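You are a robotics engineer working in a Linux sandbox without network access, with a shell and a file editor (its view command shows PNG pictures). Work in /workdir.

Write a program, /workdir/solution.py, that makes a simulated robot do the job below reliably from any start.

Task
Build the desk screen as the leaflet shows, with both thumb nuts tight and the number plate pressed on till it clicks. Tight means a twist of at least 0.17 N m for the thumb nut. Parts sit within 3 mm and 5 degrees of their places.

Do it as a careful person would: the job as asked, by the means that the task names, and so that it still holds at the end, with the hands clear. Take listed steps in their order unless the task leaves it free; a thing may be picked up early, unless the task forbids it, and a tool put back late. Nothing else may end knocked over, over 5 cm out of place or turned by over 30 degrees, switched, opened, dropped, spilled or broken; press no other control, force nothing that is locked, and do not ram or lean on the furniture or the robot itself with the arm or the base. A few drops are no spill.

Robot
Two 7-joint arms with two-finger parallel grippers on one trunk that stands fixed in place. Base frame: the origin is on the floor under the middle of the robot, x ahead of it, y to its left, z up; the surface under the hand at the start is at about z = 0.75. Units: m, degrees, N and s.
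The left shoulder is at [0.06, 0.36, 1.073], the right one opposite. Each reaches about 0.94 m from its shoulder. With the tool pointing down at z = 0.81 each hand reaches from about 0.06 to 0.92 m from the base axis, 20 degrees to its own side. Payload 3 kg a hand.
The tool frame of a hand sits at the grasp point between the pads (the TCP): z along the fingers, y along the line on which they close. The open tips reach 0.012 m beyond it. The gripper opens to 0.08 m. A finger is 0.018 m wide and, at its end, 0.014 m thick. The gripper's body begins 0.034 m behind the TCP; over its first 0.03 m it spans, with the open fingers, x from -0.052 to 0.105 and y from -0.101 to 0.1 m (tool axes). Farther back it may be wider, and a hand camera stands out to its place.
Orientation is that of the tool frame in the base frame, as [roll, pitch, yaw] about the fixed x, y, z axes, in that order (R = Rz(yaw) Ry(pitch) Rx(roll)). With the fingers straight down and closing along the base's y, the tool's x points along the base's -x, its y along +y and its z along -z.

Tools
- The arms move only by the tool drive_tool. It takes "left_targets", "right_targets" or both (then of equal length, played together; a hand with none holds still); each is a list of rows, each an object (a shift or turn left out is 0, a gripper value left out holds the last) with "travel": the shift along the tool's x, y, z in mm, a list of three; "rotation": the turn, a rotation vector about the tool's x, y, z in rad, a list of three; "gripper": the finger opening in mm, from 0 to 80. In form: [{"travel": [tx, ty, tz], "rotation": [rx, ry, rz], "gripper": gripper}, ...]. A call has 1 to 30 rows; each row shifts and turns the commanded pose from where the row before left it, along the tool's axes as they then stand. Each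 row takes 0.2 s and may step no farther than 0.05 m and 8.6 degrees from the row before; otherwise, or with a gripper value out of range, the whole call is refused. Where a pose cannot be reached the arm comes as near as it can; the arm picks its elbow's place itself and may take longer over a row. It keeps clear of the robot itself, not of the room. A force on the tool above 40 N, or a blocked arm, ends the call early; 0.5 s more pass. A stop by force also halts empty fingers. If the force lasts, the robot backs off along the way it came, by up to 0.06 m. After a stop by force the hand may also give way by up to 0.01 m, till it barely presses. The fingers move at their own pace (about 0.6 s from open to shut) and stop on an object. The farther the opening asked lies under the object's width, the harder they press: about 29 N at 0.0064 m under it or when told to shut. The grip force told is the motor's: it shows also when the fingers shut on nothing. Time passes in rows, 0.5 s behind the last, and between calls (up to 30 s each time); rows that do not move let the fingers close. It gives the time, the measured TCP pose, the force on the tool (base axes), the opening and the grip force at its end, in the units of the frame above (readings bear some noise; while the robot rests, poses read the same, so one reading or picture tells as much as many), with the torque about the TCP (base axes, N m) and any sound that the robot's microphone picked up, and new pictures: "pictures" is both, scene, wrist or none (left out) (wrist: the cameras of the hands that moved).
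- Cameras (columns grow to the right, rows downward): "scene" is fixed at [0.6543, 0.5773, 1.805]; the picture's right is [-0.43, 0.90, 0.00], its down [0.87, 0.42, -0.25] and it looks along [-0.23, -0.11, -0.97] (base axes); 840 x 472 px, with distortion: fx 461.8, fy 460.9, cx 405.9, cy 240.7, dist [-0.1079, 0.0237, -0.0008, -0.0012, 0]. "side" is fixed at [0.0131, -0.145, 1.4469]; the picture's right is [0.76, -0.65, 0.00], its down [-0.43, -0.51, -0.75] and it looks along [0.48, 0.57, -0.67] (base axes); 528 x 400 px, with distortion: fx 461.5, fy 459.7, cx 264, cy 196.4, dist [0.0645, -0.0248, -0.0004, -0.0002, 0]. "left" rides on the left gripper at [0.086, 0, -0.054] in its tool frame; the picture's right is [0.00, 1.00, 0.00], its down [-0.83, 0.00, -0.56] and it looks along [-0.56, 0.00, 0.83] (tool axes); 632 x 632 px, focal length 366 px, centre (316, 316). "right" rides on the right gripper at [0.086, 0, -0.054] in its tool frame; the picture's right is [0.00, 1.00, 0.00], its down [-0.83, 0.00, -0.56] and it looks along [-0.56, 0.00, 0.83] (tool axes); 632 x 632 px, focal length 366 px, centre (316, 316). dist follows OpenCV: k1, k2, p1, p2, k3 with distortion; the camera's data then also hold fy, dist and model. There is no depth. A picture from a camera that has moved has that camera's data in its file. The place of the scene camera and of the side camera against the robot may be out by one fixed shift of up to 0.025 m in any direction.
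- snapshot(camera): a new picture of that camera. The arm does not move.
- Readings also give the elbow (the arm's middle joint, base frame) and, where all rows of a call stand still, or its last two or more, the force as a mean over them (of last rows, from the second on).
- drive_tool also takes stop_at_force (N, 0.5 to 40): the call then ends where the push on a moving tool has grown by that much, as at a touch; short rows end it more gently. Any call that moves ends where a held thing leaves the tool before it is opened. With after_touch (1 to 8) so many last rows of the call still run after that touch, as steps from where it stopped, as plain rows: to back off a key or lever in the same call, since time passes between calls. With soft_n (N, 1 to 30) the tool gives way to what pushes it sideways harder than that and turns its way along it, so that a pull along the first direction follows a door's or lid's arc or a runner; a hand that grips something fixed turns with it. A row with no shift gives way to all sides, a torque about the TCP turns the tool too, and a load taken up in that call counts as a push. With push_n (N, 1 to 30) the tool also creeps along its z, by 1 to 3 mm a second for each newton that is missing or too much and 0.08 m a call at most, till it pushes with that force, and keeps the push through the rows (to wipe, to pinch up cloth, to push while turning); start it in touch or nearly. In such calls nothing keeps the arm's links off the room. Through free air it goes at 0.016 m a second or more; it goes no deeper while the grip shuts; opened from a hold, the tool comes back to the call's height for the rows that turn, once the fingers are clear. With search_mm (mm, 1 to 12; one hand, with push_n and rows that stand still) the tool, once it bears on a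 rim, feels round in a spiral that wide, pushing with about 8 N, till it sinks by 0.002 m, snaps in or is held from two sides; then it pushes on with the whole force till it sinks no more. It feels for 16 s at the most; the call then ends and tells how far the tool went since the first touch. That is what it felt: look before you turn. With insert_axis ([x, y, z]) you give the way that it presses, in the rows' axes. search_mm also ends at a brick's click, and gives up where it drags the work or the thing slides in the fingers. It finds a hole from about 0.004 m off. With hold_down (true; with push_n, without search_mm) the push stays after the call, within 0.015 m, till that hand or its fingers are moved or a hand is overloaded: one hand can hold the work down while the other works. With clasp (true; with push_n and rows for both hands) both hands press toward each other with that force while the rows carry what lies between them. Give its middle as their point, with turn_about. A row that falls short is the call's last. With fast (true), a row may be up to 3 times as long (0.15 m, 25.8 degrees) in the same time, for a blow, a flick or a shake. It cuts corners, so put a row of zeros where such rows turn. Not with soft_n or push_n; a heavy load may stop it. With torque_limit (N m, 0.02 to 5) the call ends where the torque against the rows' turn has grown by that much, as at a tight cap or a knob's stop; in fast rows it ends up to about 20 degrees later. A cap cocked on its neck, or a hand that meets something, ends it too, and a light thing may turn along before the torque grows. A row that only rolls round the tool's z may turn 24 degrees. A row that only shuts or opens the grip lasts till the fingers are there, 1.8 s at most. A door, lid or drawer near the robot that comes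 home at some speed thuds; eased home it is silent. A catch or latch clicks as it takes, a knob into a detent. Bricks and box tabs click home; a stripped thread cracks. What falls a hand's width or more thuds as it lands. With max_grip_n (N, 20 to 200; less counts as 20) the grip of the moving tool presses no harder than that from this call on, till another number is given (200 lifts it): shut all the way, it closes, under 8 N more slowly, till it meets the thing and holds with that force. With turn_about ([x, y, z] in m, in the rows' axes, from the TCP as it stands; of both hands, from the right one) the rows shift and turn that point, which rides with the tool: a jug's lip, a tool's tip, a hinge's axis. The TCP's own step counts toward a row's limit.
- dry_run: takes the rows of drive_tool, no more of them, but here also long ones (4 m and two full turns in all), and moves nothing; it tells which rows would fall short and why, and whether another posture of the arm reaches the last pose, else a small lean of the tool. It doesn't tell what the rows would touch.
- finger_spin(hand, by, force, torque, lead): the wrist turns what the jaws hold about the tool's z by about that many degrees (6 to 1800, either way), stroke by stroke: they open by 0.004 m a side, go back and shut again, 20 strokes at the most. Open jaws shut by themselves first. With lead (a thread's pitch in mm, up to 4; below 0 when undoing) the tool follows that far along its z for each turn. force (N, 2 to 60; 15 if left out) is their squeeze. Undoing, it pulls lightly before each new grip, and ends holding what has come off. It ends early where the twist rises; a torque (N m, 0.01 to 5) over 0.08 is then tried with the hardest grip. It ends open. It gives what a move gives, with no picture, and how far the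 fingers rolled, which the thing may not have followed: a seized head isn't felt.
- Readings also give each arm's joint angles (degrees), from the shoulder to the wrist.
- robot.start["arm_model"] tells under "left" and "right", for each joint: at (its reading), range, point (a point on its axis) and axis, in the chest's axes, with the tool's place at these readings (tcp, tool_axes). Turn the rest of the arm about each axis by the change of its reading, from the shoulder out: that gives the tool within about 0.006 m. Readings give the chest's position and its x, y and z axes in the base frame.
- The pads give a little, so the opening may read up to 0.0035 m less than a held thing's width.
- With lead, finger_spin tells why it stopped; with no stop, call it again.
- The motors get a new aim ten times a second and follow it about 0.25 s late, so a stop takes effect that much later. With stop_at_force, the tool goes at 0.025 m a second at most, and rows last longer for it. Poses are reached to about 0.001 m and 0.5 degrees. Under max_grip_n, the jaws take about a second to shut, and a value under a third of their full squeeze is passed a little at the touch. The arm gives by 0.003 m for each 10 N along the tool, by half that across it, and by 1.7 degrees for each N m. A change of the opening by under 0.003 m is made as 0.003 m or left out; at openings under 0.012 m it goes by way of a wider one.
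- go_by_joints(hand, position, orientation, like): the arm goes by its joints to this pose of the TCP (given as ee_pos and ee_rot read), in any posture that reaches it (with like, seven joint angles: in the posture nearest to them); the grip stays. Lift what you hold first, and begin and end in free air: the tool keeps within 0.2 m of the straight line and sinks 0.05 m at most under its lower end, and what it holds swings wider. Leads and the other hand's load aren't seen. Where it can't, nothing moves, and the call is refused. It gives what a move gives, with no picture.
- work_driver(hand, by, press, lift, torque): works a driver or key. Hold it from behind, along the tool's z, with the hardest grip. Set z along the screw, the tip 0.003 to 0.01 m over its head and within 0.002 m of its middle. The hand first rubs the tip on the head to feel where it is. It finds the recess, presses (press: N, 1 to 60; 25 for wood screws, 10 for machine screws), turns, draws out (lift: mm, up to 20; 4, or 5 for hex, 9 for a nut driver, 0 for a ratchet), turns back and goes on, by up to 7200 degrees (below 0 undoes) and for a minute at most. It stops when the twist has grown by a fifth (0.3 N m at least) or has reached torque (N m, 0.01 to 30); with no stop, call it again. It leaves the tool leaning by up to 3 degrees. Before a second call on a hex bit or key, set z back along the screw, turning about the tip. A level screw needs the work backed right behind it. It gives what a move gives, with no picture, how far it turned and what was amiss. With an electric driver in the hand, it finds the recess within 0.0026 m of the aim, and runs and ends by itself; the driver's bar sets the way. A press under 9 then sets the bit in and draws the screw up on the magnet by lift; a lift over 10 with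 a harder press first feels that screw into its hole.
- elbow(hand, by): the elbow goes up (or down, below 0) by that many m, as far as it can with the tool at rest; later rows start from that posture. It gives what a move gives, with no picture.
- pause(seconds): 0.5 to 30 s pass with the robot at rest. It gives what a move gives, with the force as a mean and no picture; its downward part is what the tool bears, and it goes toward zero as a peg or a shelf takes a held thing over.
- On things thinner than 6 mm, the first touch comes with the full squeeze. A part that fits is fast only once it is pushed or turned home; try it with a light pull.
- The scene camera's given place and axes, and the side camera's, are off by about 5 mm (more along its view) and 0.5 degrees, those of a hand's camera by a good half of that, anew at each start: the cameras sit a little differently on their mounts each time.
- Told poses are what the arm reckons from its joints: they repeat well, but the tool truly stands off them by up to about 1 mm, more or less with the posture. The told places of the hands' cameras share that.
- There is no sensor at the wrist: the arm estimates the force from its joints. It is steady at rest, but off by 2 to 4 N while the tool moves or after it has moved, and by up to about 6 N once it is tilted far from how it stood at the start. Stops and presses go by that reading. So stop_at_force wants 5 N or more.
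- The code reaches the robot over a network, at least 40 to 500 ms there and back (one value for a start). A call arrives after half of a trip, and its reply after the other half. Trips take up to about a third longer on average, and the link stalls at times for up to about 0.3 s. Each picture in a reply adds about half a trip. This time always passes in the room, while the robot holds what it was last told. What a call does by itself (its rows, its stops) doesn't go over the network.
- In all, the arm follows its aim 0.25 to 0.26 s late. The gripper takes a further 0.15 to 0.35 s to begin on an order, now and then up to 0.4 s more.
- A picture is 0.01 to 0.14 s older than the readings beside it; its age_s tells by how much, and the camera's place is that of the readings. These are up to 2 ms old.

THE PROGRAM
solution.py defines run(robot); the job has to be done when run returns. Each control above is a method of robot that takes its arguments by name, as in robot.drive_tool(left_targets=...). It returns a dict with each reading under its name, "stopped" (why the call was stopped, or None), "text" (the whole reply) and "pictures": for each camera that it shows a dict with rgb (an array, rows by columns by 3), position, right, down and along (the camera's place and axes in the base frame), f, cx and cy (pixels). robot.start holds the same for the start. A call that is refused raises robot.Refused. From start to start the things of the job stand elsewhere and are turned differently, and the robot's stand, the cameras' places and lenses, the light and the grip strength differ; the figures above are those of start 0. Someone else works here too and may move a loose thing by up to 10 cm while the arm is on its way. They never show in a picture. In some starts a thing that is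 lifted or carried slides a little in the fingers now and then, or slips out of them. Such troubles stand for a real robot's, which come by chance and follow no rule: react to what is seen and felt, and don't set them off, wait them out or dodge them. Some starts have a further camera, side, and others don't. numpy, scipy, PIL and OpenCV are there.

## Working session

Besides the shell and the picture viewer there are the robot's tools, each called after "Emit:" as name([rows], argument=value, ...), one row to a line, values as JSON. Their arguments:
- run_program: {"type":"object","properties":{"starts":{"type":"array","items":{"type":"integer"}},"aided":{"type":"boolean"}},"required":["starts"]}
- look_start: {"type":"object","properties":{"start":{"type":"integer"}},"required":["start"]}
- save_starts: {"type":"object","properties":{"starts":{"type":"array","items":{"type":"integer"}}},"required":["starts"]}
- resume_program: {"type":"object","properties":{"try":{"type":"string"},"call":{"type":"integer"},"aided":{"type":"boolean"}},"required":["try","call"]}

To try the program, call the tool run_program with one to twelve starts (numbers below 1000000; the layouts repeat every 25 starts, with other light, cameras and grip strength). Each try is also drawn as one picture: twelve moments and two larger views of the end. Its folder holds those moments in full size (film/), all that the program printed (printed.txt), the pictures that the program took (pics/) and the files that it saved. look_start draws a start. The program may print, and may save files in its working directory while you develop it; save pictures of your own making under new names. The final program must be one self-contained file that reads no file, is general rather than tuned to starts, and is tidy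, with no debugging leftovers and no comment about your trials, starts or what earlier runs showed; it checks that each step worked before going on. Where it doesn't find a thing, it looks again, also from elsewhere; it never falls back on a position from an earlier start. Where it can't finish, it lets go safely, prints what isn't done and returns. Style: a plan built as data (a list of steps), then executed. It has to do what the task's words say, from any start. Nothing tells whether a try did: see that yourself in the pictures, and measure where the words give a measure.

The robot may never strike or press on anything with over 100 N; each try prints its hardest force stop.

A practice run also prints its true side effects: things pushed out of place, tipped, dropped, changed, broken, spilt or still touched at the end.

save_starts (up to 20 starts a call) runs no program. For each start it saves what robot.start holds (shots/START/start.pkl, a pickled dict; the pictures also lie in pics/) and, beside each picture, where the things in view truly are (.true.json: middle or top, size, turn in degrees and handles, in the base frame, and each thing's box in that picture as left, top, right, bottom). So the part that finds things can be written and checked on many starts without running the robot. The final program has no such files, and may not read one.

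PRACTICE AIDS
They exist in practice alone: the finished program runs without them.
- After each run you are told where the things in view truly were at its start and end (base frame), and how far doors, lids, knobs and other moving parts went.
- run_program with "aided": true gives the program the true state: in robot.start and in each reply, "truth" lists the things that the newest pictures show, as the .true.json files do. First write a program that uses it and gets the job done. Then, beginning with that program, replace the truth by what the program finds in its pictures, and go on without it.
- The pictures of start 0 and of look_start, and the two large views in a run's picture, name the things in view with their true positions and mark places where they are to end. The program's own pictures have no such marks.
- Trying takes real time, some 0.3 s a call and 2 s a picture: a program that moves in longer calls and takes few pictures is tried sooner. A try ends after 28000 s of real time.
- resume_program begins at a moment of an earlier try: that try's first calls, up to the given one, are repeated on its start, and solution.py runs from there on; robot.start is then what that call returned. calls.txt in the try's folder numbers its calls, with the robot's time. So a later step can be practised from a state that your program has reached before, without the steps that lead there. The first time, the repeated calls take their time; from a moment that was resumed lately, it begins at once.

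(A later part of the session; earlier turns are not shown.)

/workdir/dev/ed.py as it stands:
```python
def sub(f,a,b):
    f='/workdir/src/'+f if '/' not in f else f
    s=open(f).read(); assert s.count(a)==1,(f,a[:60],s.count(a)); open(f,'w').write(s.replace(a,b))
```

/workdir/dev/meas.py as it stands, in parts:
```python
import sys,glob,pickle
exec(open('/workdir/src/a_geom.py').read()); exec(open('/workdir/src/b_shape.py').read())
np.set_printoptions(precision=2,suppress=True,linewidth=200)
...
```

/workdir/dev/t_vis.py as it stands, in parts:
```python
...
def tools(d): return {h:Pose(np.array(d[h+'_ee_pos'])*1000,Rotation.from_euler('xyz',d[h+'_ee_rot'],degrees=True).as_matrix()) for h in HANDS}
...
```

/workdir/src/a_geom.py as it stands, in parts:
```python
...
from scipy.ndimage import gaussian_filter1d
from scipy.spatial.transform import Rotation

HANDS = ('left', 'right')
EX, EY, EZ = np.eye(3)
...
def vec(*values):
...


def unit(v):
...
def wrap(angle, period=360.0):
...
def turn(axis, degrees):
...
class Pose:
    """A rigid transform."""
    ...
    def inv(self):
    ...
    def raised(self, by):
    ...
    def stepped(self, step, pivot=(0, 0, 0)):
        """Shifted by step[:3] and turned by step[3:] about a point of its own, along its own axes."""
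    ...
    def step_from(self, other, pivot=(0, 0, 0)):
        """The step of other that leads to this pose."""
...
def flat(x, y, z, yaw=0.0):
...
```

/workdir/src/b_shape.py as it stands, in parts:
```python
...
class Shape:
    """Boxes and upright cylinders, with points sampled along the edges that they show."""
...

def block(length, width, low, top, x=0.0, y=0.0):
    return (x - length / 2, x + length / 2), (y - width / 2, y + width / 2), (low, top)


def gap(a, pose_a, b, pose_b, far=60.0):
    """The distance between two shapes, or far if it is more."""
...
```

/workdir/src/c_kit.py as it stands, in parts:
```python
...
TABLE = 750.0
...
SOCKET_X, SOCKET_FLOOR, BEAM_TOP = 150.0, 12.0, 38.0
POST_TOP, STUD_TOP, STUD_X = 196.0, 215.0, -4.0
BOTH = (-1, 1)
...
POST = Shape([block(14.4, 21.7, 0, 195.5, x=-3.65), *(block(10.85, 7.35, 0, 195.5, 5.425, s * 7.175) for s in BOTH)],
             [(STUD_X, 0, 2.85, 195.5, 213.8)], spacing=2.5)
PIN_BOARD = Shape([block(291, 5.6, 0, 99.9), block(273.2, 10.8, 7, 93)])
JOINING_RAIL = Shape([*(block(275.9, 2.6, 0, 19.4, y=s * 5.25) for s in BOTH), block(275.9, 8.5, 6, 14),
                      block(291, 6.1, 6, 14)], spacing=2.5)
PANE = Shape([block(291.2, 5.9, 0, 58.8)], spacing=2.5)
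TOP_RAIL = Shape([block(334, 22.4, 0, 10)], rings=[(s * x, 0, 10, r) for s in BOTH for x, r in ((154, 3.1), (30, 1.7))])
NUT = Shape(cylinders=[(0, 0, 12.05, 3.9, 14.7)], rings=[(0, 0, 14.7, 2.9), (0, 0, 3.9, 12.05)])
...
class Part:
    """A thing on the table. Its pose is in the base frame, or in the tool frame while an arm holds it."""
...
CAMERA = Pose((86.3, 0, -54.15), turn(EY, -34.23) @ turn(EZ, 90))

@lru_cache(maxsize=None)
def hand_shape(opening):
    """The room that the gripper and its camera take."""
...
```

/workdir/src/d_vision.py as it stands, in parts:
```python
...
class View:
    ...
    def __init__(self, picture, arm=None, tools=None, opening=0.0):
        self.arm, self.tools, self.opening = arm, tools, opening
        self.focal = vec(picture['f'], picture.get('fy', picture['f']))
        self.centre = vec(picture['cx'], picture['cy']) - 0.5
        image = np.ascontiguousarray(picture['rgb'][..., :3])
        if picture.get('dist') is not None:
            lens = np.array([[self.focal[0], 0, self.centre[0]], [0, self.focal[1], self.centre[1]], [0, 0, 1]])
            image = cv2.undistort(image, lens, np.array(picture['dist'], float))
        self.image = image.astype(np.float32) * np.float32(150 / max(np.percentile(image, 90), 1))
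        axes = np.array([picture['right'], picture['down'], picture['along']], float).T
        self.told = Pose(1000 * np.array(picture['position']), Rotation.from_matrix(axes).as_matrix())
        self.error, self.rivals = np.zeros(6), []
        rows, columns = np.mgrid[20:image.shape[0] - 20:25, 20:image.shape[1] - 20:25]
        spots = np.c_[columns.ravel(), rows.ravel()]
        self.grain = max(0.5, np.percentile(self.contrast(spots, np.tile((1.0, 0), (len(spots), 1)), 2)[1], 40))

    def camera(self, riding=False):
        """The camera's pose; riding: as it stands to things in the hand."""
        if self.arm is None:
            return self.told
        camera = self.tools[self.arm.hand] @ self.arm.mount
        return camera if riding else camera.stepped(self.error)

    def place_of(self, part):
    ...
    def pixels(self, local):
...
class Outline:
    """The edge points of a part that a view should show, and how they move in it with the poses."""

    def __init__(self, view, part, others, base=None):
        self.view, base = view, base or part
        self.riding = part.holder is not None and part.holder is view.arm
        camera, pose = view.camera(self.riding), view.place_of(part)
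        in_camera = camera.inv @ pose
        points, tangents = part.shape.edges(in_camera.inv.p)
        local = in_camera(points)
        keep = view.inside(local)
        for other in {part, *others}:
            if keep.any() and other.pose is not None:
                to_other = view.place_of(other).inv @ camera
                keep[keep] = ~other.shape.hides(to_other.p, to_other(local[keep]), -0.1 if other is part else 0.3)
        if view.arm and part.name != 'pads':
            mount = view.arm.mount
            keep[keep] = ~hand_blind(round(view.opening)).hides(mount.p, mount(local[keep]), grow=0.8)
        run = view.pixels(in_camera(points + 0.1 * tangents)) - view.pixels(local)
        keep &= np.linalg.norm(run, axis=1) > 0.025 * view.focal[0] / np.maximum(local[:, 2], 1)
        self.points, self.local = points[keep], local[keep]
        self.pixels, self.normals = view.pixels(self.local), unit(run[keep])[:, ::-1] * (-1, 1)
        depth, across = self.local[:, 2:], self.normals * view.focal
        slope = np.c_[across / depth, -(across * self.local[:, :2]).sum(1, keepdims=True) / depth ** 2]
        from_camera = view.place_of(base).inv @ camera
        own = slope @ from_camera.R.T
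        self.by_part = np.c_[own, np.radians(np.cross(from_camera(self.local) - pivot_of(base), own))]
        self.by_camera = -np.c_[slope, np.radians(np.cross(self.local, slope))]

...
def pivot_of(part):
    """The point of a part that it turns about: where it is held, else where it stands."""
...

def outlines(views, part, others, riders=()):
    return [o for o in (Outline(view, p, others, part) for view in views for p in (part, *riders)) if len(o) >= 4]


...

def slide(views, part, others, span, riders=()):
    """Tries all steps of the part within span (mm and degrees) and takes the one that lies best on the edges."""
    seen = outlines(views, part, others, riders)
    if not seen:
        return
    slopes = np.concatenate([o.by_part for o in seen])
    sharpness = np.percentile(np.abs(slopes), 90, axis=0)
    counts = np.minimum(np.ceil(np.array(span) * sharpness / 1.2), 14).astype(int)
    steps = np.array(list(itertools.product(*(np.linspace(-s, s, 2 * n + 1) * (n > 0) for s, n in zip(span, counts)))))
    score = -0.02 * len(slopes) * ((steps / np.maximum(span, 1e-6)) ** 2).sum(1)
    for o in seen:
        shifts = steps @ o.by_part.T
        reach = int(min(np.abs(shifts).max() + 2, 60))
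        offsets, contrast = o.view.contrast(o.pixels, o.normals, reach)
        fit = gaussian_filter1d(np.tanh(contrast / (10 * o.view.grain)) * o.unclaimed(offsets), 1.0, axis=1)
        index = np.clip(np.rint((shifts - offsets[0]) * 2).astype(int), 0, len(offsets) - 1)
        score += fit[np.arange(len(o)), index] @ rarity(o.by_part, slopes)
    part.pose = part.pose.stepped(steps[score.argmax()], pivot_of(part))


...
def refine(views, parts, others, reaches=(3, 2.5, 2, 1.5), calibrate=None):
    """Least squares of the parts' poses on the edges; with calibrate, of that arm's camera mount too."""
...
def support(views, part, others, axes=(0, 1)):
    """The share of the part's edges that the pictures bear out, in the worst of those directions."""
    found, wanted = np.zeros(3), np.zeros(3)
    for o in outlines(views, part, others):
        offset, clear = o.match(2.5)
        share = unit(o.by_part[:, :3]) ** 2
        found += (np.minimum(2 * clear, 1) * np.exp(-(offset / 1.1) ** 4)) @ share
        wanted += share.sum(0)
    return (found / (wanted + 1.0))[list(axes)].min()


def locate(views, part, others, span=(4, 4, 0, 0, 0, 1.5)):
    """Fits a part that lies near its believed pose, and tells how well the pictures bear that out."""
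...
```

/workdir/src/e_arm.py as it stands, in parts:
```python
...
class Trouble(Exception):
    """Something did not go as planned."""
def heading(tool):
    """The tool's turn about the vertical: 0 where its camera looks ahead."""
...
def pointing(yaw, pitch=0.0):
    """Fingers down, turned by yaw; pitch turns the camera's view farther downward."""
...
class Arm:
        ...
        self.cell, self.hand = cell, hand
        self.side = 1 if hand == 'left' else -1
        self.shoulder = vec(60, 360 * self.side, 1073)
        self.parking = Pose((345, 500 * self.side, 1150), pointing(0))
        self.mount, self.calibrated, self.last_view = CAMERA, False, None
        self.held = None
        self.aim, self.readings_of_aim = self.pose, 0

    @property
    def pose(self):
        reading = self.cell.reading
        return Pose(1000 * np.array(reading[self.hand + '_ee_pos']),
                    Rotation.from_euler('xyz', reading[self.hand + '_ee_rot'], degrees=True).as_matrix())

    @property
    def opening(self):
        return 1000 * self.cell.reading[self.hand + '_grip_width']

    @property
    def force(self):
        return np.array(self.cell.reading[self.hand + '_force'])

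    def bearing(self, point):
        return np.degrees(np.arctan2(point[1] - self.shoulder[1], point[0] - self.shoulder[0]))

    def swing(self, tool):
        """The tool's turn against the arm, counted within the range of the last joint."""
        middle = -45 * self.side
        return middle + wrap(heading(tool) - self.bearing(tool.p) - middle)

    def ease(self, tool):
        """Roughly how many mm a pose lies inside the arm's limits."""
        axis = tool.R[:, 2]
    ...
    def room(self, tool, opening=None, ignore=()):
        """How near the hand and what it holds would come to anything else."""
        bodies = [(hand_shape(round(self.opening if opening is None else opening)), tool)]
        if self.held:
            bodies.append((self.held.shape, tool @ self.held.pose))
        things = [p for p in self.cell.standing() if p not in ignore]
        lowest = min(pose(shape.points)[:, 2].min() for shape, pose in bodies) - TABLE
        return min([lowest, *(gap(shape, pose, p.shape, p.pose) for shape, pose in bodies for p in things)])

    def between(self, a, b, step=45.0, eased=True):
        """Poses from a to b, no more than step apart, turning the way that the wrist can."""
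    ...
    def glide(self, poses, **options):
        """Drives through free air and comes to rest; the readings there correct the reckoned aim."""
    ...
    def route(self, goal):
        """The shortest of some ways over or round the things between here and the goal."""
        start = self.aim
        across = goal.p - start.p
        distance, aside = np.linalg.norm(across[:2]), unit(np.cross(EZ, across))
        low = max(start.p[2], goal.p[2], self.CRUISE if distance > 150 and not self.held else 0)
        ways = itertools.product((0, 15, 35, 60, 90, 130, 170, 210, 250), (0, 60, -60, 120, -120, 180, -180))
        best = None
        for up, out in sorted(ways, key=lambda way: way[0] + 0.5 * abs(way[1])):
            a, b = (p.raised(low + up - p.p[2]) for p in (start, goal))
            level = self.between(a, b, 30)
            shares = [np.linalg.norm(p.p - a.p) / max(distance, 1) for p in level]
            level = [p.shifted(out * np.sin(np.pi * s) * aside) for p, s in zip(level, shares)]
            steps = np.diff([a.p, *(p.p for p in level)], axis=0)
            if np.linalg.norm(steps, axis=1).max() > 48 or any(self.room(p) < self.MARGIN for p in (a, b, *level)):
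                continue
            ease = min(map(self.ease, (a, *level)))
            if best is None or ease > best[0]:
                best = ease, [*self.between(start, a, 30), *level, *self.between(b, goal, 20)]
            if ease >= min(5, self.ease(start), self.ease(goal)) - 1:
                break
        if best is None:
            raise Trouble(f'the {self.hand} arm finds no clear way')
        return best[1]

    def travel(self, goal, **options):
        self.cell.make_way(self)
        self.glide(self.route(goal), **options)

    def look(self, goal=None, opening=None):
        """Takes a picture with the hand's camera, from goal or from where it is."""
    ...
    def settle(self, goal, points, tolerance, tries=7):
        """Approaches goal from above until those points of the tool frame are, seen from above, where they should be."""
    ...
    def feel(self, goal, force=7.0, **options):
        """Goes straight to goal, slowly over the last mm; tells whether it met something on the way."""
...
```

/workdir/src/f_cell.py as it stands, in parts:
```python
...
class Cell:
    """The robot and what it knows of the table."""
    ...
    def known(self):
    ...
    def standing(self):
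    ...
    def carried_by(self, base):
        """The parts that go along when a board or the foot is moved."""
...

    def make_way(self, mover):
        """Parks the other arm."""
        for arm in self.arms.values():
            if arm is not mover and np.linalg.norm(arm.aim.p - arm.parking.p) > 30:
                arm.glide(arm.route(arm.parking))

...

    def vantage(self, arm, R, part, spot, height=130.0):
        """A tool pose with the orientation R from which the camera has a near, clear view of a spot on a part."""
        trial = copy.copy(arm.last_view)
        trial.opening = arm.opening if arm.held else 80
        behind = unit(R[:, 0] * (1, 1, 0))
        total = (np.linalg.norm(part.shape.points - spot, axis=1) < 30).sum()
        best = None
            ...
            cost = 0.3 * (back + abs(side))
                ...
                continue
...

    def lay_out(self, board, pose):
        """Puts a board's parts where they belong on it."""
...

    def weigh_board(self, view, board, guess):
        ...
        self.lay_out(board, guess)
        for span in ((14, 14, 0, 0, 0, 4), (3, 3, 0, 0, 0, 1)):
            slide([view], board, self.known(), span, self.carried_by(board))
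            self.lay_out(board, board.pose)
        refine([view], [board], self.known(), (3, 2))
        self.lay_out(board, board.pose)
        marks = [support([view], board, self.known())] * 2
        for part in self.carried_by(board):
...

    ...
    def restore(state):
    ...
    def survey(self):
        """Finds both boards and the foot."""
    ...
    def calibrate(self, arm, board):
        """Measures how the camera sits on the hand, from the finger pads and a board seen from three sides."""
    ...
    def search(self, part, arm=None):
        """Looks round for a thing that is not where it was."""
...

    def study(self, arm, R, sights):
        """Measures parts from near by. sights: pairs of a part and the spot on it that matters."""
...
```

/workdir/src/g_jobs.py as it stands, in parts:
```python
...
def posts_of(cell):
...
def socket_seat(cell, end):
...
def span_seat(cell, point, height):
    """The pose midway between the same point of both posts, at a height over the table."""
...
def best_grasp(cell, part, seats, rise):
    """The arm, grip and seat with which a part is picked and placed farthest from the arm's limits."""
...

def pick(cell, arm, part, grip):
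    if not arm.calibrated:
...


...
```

View /workdir/dev/m.png

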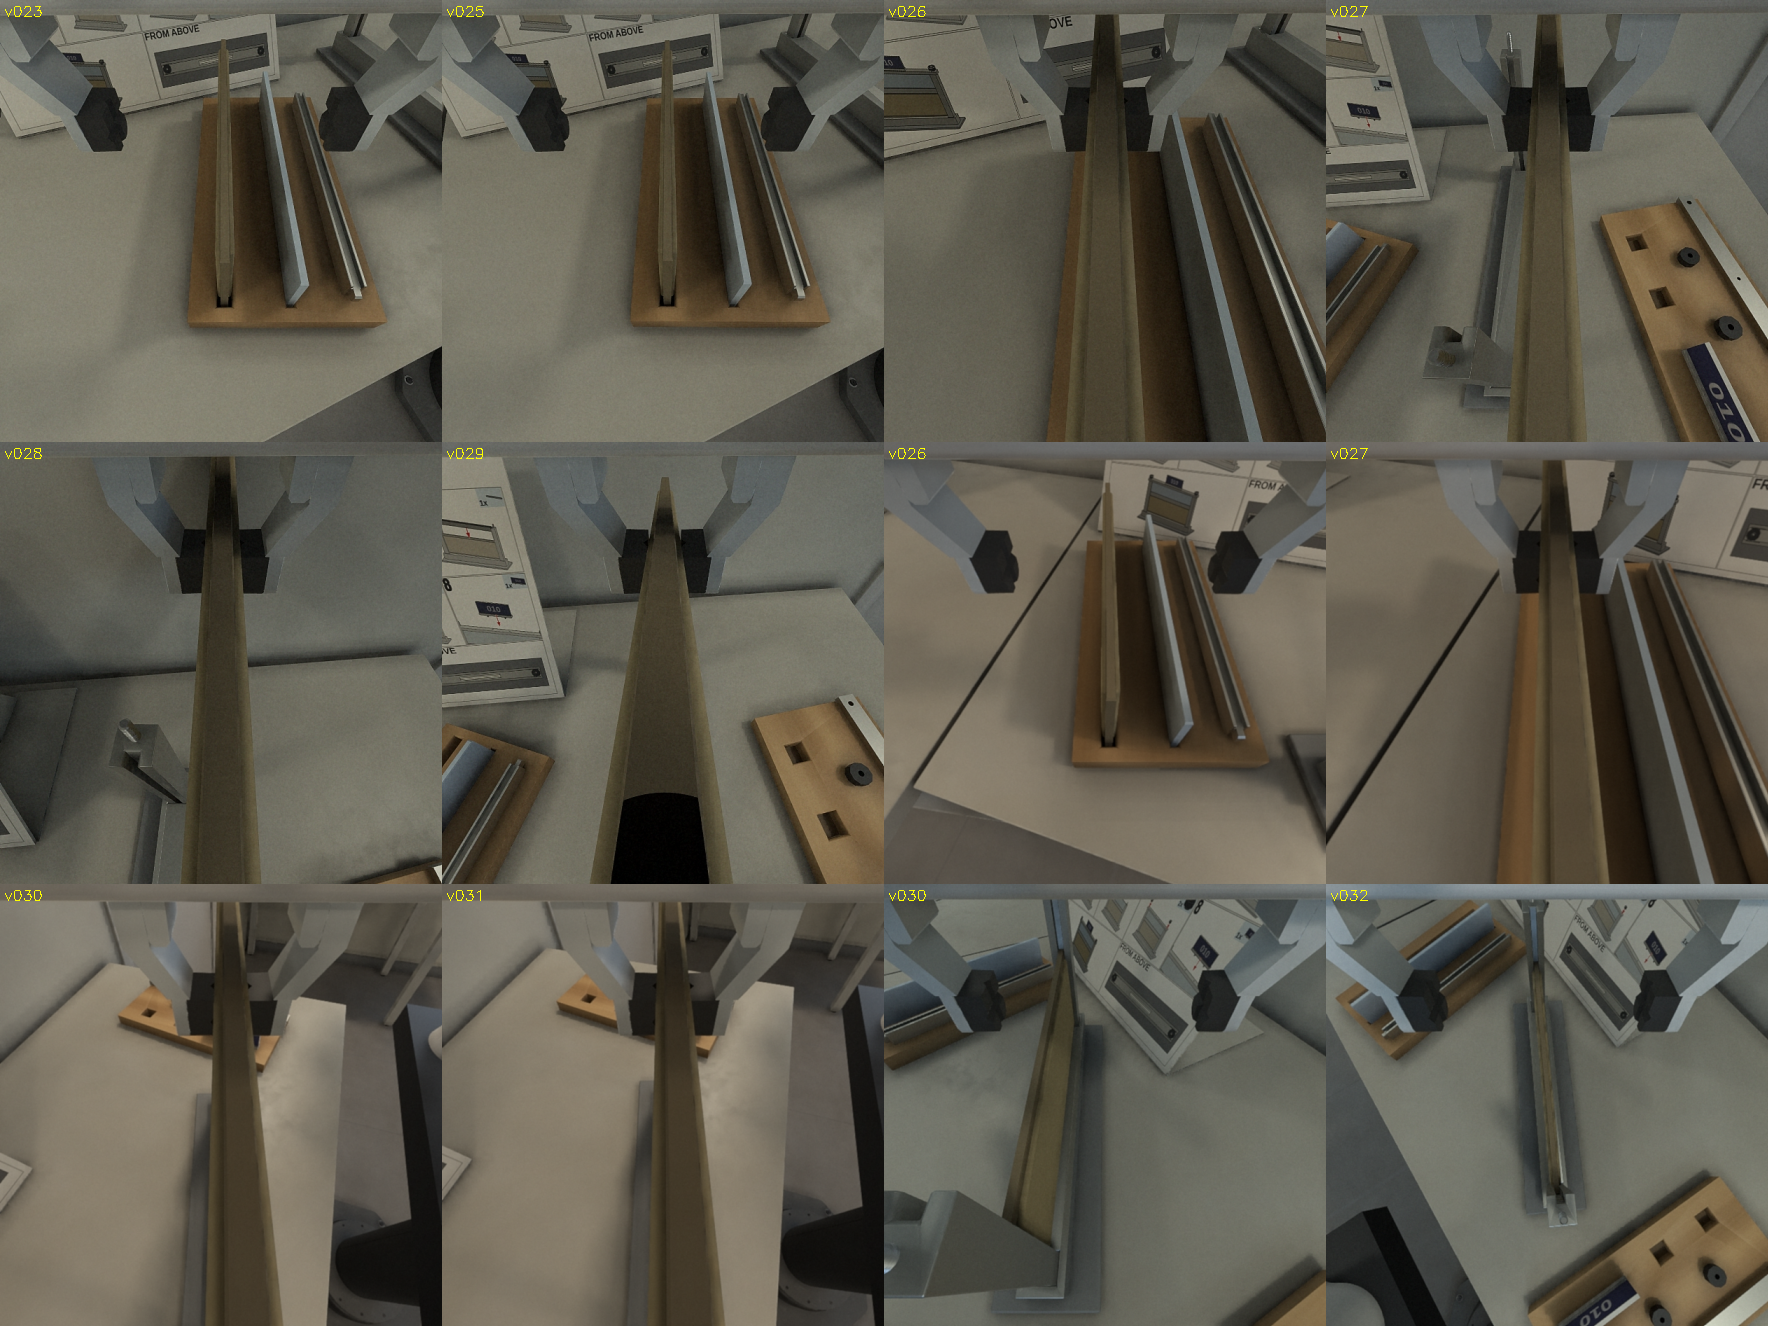

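```bash
cd /workdir && python3 - <<'EOF'
exec(open('/workdir/dev/ed.py').read())
sub('a_geom.py','from scipy.spatial.transform import Rotation','from scipy.spatial import ConvexHull\nfrom scipy.spatial.transform import Rotation')
sub('b_shape.py','''def block(''','''class Group:
    """Shapes that are seen as one, each with its pose."""

    def __init__(self, members):
        self.members = members

    def edges(self, eye):
        found = [(pose, *shape.edges(pose.inv(eye))) for shape, pose in self.members]
        return np.concatenate([pose(p) for pose, p, _ in found]), np.concatenate([t @ pose.R.T for pose, _, t in found])

    def hides(self, eye, points, grow):
        return np.any([shape.hides(pose.inv(eye), pose.inv(points), grow) for shape, pose in self.members], axis=0)


def block(''')
sub('c_kit.py','''@lru_cache(maxsize=None)
def hand_blind''','''FOREARM = Shape([block(120, 120, 0, 400)], spacing=30)


@lru_cache(maxsize=None)
def hand_blind''')
f='d_vision.py'
sub(f,"self.error, self.rivals = np.zeros(6), []","self.shift, self.error, self.rivals = Pose(), np.zeros(6), []")
sub(f,"return camera if riding else camera.stepped(self.error)","return camera if riding else self.shift @ camera.stepped(self.error)")
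sub(f,'''    def __init__(self, view, part, others, base=None):
        self.view, base = view, base or part''','''    def __init__(self, view, part, others):
        self.view = view''')
sub(f,'''        from_camera = view.place_of(base).inv @ camera
        own = slope @ from_camera.R.T
        self.by_part = np.c_[own, np.radians(np.cross(from_camera(self.local) - pivot_of(base), own))]''','''        own = slope @ in_camera.R
        self.by_part = np.c_[own, np.radians(np.cross(self.points - pivot_of(part), own))]''')
sub(f,'''def outlines(views, part, others, riders=()):
    return [o for o in (Outline(view, p, others, part) for view in views for p in (part, *riders)) if len(o) >= 4]''','''def outlines(views, part, others):
    return [o for o in (Outline(view, part, others) for view in views) if len(o) >= 4]''')
sub(f,"span, riders=()):","span):")
sub(f,"outlines(views, part, others, riders)","outlines(views, part, others)")
sub(f,'''        run = view.pixels(''','''        for hand, tool in view.tools.items():
            if view.arm is None or hand != view.arm.hand:
                to_hand = tool.inv @ camera
                opening = part.width if part.holder else 80
                keep[keep] = ~hand_shape(opening).hides(to_hand.p, to_hand(local[keep]), 1.0)
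        run = view.pixels(''')
sub(f,"self.arm, self.tools, self.opening = arm, tools, opening","self.arm, self.tools, self.opening = arm, tools or {}, opening")
f='e_arm.py'
sub(f,'''        bodies = [(hand_shape(round(self.opening if opening is None else opening)), tool)]
        if self.held:
            bodies.append((self.held.shape, tool @ self.held.pose))
        things = [p for p in self.cell.standing() if p not in ignore]
        lowest = min(pose(shape.points)[:, 2].min() for shape, pose in bodies) - TABLE
        return min([lowest, *(gap(shape, pose, p.shape, p.pose) for shape, pose in bodies for p in things)])
''','''        bodies = self.bodies(tool, opening)
        things = [(p.shape, p.pose) for p in self.cell.standing() if p not in ignore]
        things += [*self.other.bodies(self.other.aim), self.other.forearm]
        lowest = min(pose(shape.points)[:, 2].min() for shape, pose in bodies) - TABLE
        return min([lowest, *(gap(*body, *thing) for body in bodies for thing in things)])

    def overhang(self, tool):
        """How far what the hand holds would stand out into unknown surroundings; they are freer higher up."""
        points = (tool @ self.held.pose)(self.held.shape.points) if self.held else tool.p[None]
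        return (self.cell.outside(points) - np.where(points[:, 2] > self.CRUISE + 10, 90, 15)).max()
''')
sub(f,'''    def bearing(self, point):''','''    @property
    def other(self):
        return self.cell.arms[HANDS[self.hand == 'left']]

    @property
    def forearm(self):
        wrist = self.aim((0, 0, -207))
        along = unit(1000 * np.array(self.cell.reading[self.hand + '_elbow']) - wrist)
        across = unit(np.cross(EZ, along))
        return FOREARM, Pose(wrist, np.c_[across, np.cross(along, across), along])

    def bodies(self, tool, opening=None):
        """The shapes and poses of the hand and of what it holds."""
        hand = hand_shape(round(self.opening if opening is None else opening)), tool
        return [hand, (self.held.shape, tool @ self.held.pose)] if self.held else [hand]

    def bearing(self, point):''')
sub(f,"ease = min(map(self.ease, (a, *level)))","ease = min(min(self.ease(p), 20 - self.overhang(p)) for p in (a, *level))")
sub(f,"if ease >= min(5, self.ease(start), self.ease(goal)) - 1:","if ease >= min(15, *(min(self.ease(p), 20 - self.overhang(p)) for p in (start, goal))) - 1:")
sub(f,'''        self.cell.make_way(self)
        self.glide(self.route(goal), **options)''','''        if np.linalg.norm((goal.p - self.aim.p)[:2]) > 30:
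            self.cell.make_way(self)
        self.glide(self.route(goal), **options)''')
f='f_cell.py'
s=open('src/'+f).read()
a=s.index('    def vantage('); b=s.index('    def lay_out(')
s=s[:a]+'''    def in_sight(self, arm, tool, part, spots):
        """The share of a part's edges round the least visible of those spots that the camera would see."""
        trial = copy.copy(arm.last_view)
        trial.opening, trial.shift = arm.opening if arm.held else 80, Pose()
        trial.tools = {arm.hand: tool, arm.other.hand: arm.other.aim}
        shown = Outline(trial, part, self.known()).points
        near = lambda points, spot: (np.linalg.norm(points - spot, axis=1) < 30).sum()
        return min(near(shown, spot) / near(part.shape.points, spot) for spot in spots)

    def vantage(self, arm, yaws, part, spots):
        """A tool pose with one of those headings from which the camera has a near, clear view of spots on a part."""
        height = 130.0 if len(spots) == 1 else 100 + np.linalg.norm(spots[0] - spots[1]) / 2
        best = None
        for back, side, yaw in itertools.product((25, 65, 110, 160), (0, 45, -45, 80, -80), yaws):
            cost = 0.3 * (back + abs(side))
            if best and cost > best[0]:
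                continue
            R = pointing(yaw)
            tool = Pose(part.pose(np.mean(spots, 0)) + turn(EZ, yaw) @ vec(-back, side, height) - R @ CAMERA.p, R)
            while arm.room(tool, None if arm.held else 80) < arm.MARGIN + 2 and cost < 200:
                tool, cost = tool.raised(10), cost + 3
            cost += 300 * max(0.0, 0.55 - self.in_sight(arm, tool, part, spots))
            cost += 10 * max(0.0, 12 - arm.ease(tool)) + 2 * max(0.0, arm.overhang(tool) - (0 if arm.held else 50))
            if best is None or cost < best[0]:
                best = cost, tool
        return best[1]

    def lookout(self, arm, part, spots):
        """A tool pose from which an arm's camera sees spots on a part in the other hand from the side."""
        pose = part.holder.aim @ part.pose
        choices = []
        for yaw, distance, dip in itertools.product(range(0, 360, 12), (280, 340, 410), (20, 35)):
            R = pointing(yaw, dip - 51)
            tool = Pose(pose(np.mean(spots, 0)) - distance * turn(EZ, yaw) @ turn(EY, dip) @ EX - R @ CAMERA.p, R)
            askew = abs(wrap(yaw - pose.yaw - 90, 180))
            cost = 0.2 * distance + 0.025 * askew ** 2 + 0.2 * max(0, abs(arm.swing(tool)) - 60)
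            choices.append((cost + 5 * max(0.0, 40 - arm.ease(tool)) + max(0.0, self.outside(tool.p[None])[0]), tool))
        best = None
        for cost, tool in sorted(choices, key=lambda choice: choice[0]):
            if best and cost > best[0]:
                break
            holder = part.holder
            aside = np.cross(unit((holder.aim.p - holder.shoulder) * (1, 1, 0)), tool.p - holder.aim.p)[2] * arm.side
            if aside > 60 and arm.room(tool, 80) > 55:
                cost += 300 * max(0.0, 0.5 - self.in_sight(arm, tool, part, spots))
                if best is None or cost < best[0]:
                    best = cost, tool
        if best is None:
            raise Trouble(f'there is no place to watch the {part.name} from')
        return best[1]

    def as_one(self, base):
        """A base with all that it carries as a single part, and the other things."""
        members = [base, *self.carried_by(base)]
        group = Group([(p.shape, base.pose.inv @ p.pose) for p in members])
        return Part(base.name, group, pose=base.pose, floor=base.floor), [p for p in self.known() if p not in members]

    def orient(self, view):
        """Corrects where a picture was taken from by the screen as it stands; tells whether that is still in its place."""
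        screen, others = self.as_one(self.foot)
        screen.lean = 0.2
        mark = locate([view], screen, others, (5, 5, 3, 0, 0, 0.7))
        view.shift = self.foot.pose @ screen.pose.inv
        return mark > self.SURE and np.linalg.norm(screen.pose.p - self.foot.pose.p) < 6

'''+s[b:]
s=s.replace('''        for span in ((14, 14, 0, 0, 0, 4), (3, 3, 0, 0, 0, 1)):
            slide([view], board, self.known(), span, self.carried_by(board))
            self.lay_out(board, board.pose)
        refine([view], [board], self.known(), (3, 2))
        self.lay_out(board, board.pose)
''','''        whole, others = self.as_one(board)
        for span in ((14, 14, 0, 0, 0, 4), (3, 3, 0, 0, 0, 1)):
            slide([view], whole, others, span)
        refine([view], [whole], others, (3, 2))
        self.lay_out(board, whole.pose)
''')
s=s.replace('''    def make_way(self''','''    def outside(self, points):
        """How far each point lies outside the area between the shoulders, the boards and the foot."""
        corners = [p[:2] for arm in self.arms.values() for p in (arm.shoulder, arm.parking.p)]
        for base in (self.foot, *self.boards):
            if base.pose is not None:
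                corners += list(base.pose(list(itertools.product(*base.shape.boxes[0])))[:, :2])
        sides = ConvexHull(corners).equations
        return (points[:, :2] @ sides[:, :2].T + sides[:, 2]).max(1)

    def make_way(self''')
a=s.index('    def study(')
s=s[:a]+'''    def study(self, arm, yaws, sights):
        """Measures parts from near by. sights: pairs of a part and the spots on it that matter."""
        for _ in range(3):
            views = [arm.look(self.vantage(arm, yaws, part, spots), None if arm.held else 80) for part, spots in sights]
            before = {part: (part.pose, part.floor) for part, _ in sights}
            lost = [p for p in before if locate([v for v, s in zip(views, sights) if s[0] is p], p, self.known()) < self.SURE]
            if not lost:
                return views[-1]
            self.restore(before)
            was = lost[0].pose
            self.search(lost[0], arm)
            yaws = [yaw + wrap(lost[0].pose.yaw - was.yaw, 180) for yaw in yaws]
        raise Trouble(f'the {lost[0].name} could not be measured')
'''
open('src/'+f,'w').write(s)

s=open('src/g_jobs.py').read()
a=s.index('def pick(')
s=s[:a]+'''def ends_of(part, height):
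    half = part.shape.points[:, 0].max()
    return [vec(s * half, 0, height) for s in BOTH]


def pick(cell, arm, part, grip):
    high, yaw = part.shape.points[:, 2].max(), heading(part.pose @ grip)
    if part.shape in (POST, NUT):
        cell.study(arm, [yaw], [(part, [vec(0, 0, min(high, POST_TOP))])])
    else:
        cell.study(arm, [yaw - 90, yaw + 90], [(part, ends_of(part, high))])
    tool = part.pose @ grip
    above = tool.raised(high - part.grasp + 32)
    arm.travel(above, opening=part.width + 14)
    arm.settle(above, np.zeros((1, 3)), 0.5)
    if arm.feel(tool, 8):
        raise Trouble(f'the hand met something over the {part.name}')
    arm.grip(0)
    if not -4 < arm.opening - part.width < 2:
        raise Trouble(f'the {part.name} is not in the fingers')
    held = arm.pose.inv @ part.pose
    part.holder, arm.held = arm, part
    part.pose = grip.inv @ Pose((grip @ held).p * (1, 0, 1))
    arm.feel(arm.aim.raised(25), 15)
    arm.glide(arm.between(arm.aim, arm.aim.raised(20)), picture=True)
    check_grip(cell, arm, arm.view())


def check_grip(cell, arm, view):
    if arm.held.shape in (PIN_BOARD, JOINING_RAIL, PANE):
        return support([view], arm.held, cell.known(), (1,))
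    return locate([view], arm.held, cell.known(), (3, 0, 3, 0, 1.5, 0))


def release(cell, arm):
    part = arm.held
    pose = arm.pose @ part.pose
    arm.grip(part.width + 14)
    part.pose, part.holder, arm.held = pose, None, None
    arm.glide(arm.between(arm.aim, arm.aim.raised(part.shape.points[:, 2].max() - part.grasp + 35), 20))


NUDGES = ((0, 0), (0, 0), (1.2, 0), (-1.2, 0), (0, 1.0), (0, -1.0))


def watch(cell, arm):
    """Measures the held part against the screen in a picture by the other hand."""
    view = arm.other.look()
    print('orient', cell.orient(view), view.shift(cell.foot.pose.raised(200).p) - cell.foot.pose.raised(200).p)
    return locate([view], arm.held, cell.known(), (4, 0, 4, 0, 2, 0))


def lower(cell, arm, find_seat, guides, entry, tips, watched=False):
    """Lowers the held part into its guides, which begin entry mm over its seat, until it rests on that seat."""
    part = arm.held
    if watched:
        arm.travel(find_seat().raised(entry + 40) @ part.pose.inv)
        arm.other.glide(arm.other.route(cell.lookout(arm.other, part, ends_of(part, 0))), opening=80)
        watch(cell, arm)
    for nudge in NUDGES:
        view = arm.look(find_seat().raised(entry + 14) @ part.pose.inv)
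        for guide in guides:
            locate([view], guide, cell.known(), (2, 2, 0, 0, 0, 0.5))
        check_grip(cell, arm, view)
        if watched:
            watch(cell, arm)
        seat = find_seat()
        tool = seat @ flat(*nudge, 0) @ part.pose.inv
        arm.settle(tool.raised(entry + 4), part.pose(tips), 0.5)
        caught = arm.feel(tool.raised(max(entry - 5, 3)))
        was = part.pose
        watch(cell, arm) if watched else check_grip(cell, arm, arm.look())
        print('entered', caught, (arm.pose @ part.pose).step_from(seat))
        if not caught and abs(part.pose.step_from(was)[4]) < 0.6:
            arm.feel(tool.raised(-4))
            watch(cell, arm) if watched else check_grip(cell, arm, arm.look())
            print('bottom', (arm.pose @ part.pose).step_from(seat), arm.force)
            if (arm.pose @ part.pose).p[2] < seat.p[2] + 4:
                return seat
        arm.feel(tool.raised(entry + 14), 15)
    raise Trouble(f'the {part.name} does not go in')


def ready(cell, arm):
    if not arm.calibrated:
        cell.calibrate(arm, min(cell.boards, key=lambda board: np.linalg.norm(board.pose.p - arm.shoulder)))


def stand_post(cell, post, end):
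    ease, arm, grip, seat = best_grasp(cell, post, [socket_seat(cell, end)], 35)
    print('grasp', arm.hand, ease)
    ready(cell, arm)
    cell.study(arm, [heading(seat @ grip)], [(cell.foot, [vec(end * SOCKET_X, 0, BEAM_TOP)])])
    pick(cell, arm, post, grip)
    seat = lower(cell, arm, lambda: socket_seat(cell, end), [cell.foot], BEAM_TOP - SOCKET_FLOOR, np.zeros((1, 3)))
    release(cell, arm)
    post.fitted, post.floor = True, seat.p[2]
    cell.study(arm, [heading(arm.aim)], [(post, [vec(0, 0, POST_TOP)])])
    print('post off seat', post.pose.step_from(seat))


def drop_panel(cell, panel, height, entry):
    spot = vec(STUD_X, 0, STUD_TOP) if panel.shape is TOP_RAIL else vec(7, 0, POST_TOP)
    seats = lambda: [span_seat(cell, spot, height) @ flat(0, 0, 0, flip) for flip in (0, 180)]
    ease, arm, grip, seat = best_grasp(cell, panel, seats(), entry)
    print('grasp', arm.hand, ease)
    ready(cell, arm)
    cell.study(arm, [heading(seat @ grip)], [(post, [spot]) for post in posts_of(cell)])
    print('span', np.linalg.norm(posts_of(cell)[0].pose(spot) - posts_of(cell)[1].pose(spot)))
    pick(cell, arm, panel, grip)
    seat = lower(cell, arm, lambda: min(seats(), key=lambda s: abs(wrap(s.yaw - seat.yaw))), [], entry, np.array([(-145, 0, 0), (145, 0, 0)]), True)
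    release(cell, arm)
    panel.fitted, panel.floor = True, seat.p[2]
    view = arm.other.look()
    cell.orient(view)
    locate([view], panel, cell.known())
    print('panel off seat', panel.pose.step_from(seat))


def run(robot):
    cell = Cell(robot)
    cell.survey()
    a, b = posts_of(cell)
    end = max(BOTH, key=lambda e: min(best_grasp(cell, a, [socket_seat(cell, e)], 35)[0], best_grasp(cell, b, [socket_seat(cell, -e)], 35)[0]))
    stand_post(cell, a, end)
    stand_post(cell, b, -end)
    drop_panel(cell, cell.parts['pin board'], 38, 170)
    drop_panel(cell, cell.parts['joining rail'], 132, 70)
    drop_panel(cell, cell.parts['frosted pane'], 146, 62)
    drop_panel(cell, cell.parts['top rail'], 208, 18)
    cell.arms['left'].look()
'''
open('src/g_jobs.py','w').write(s)
EOF
dev/mk.sh
```

```text
1307 solution.py
```

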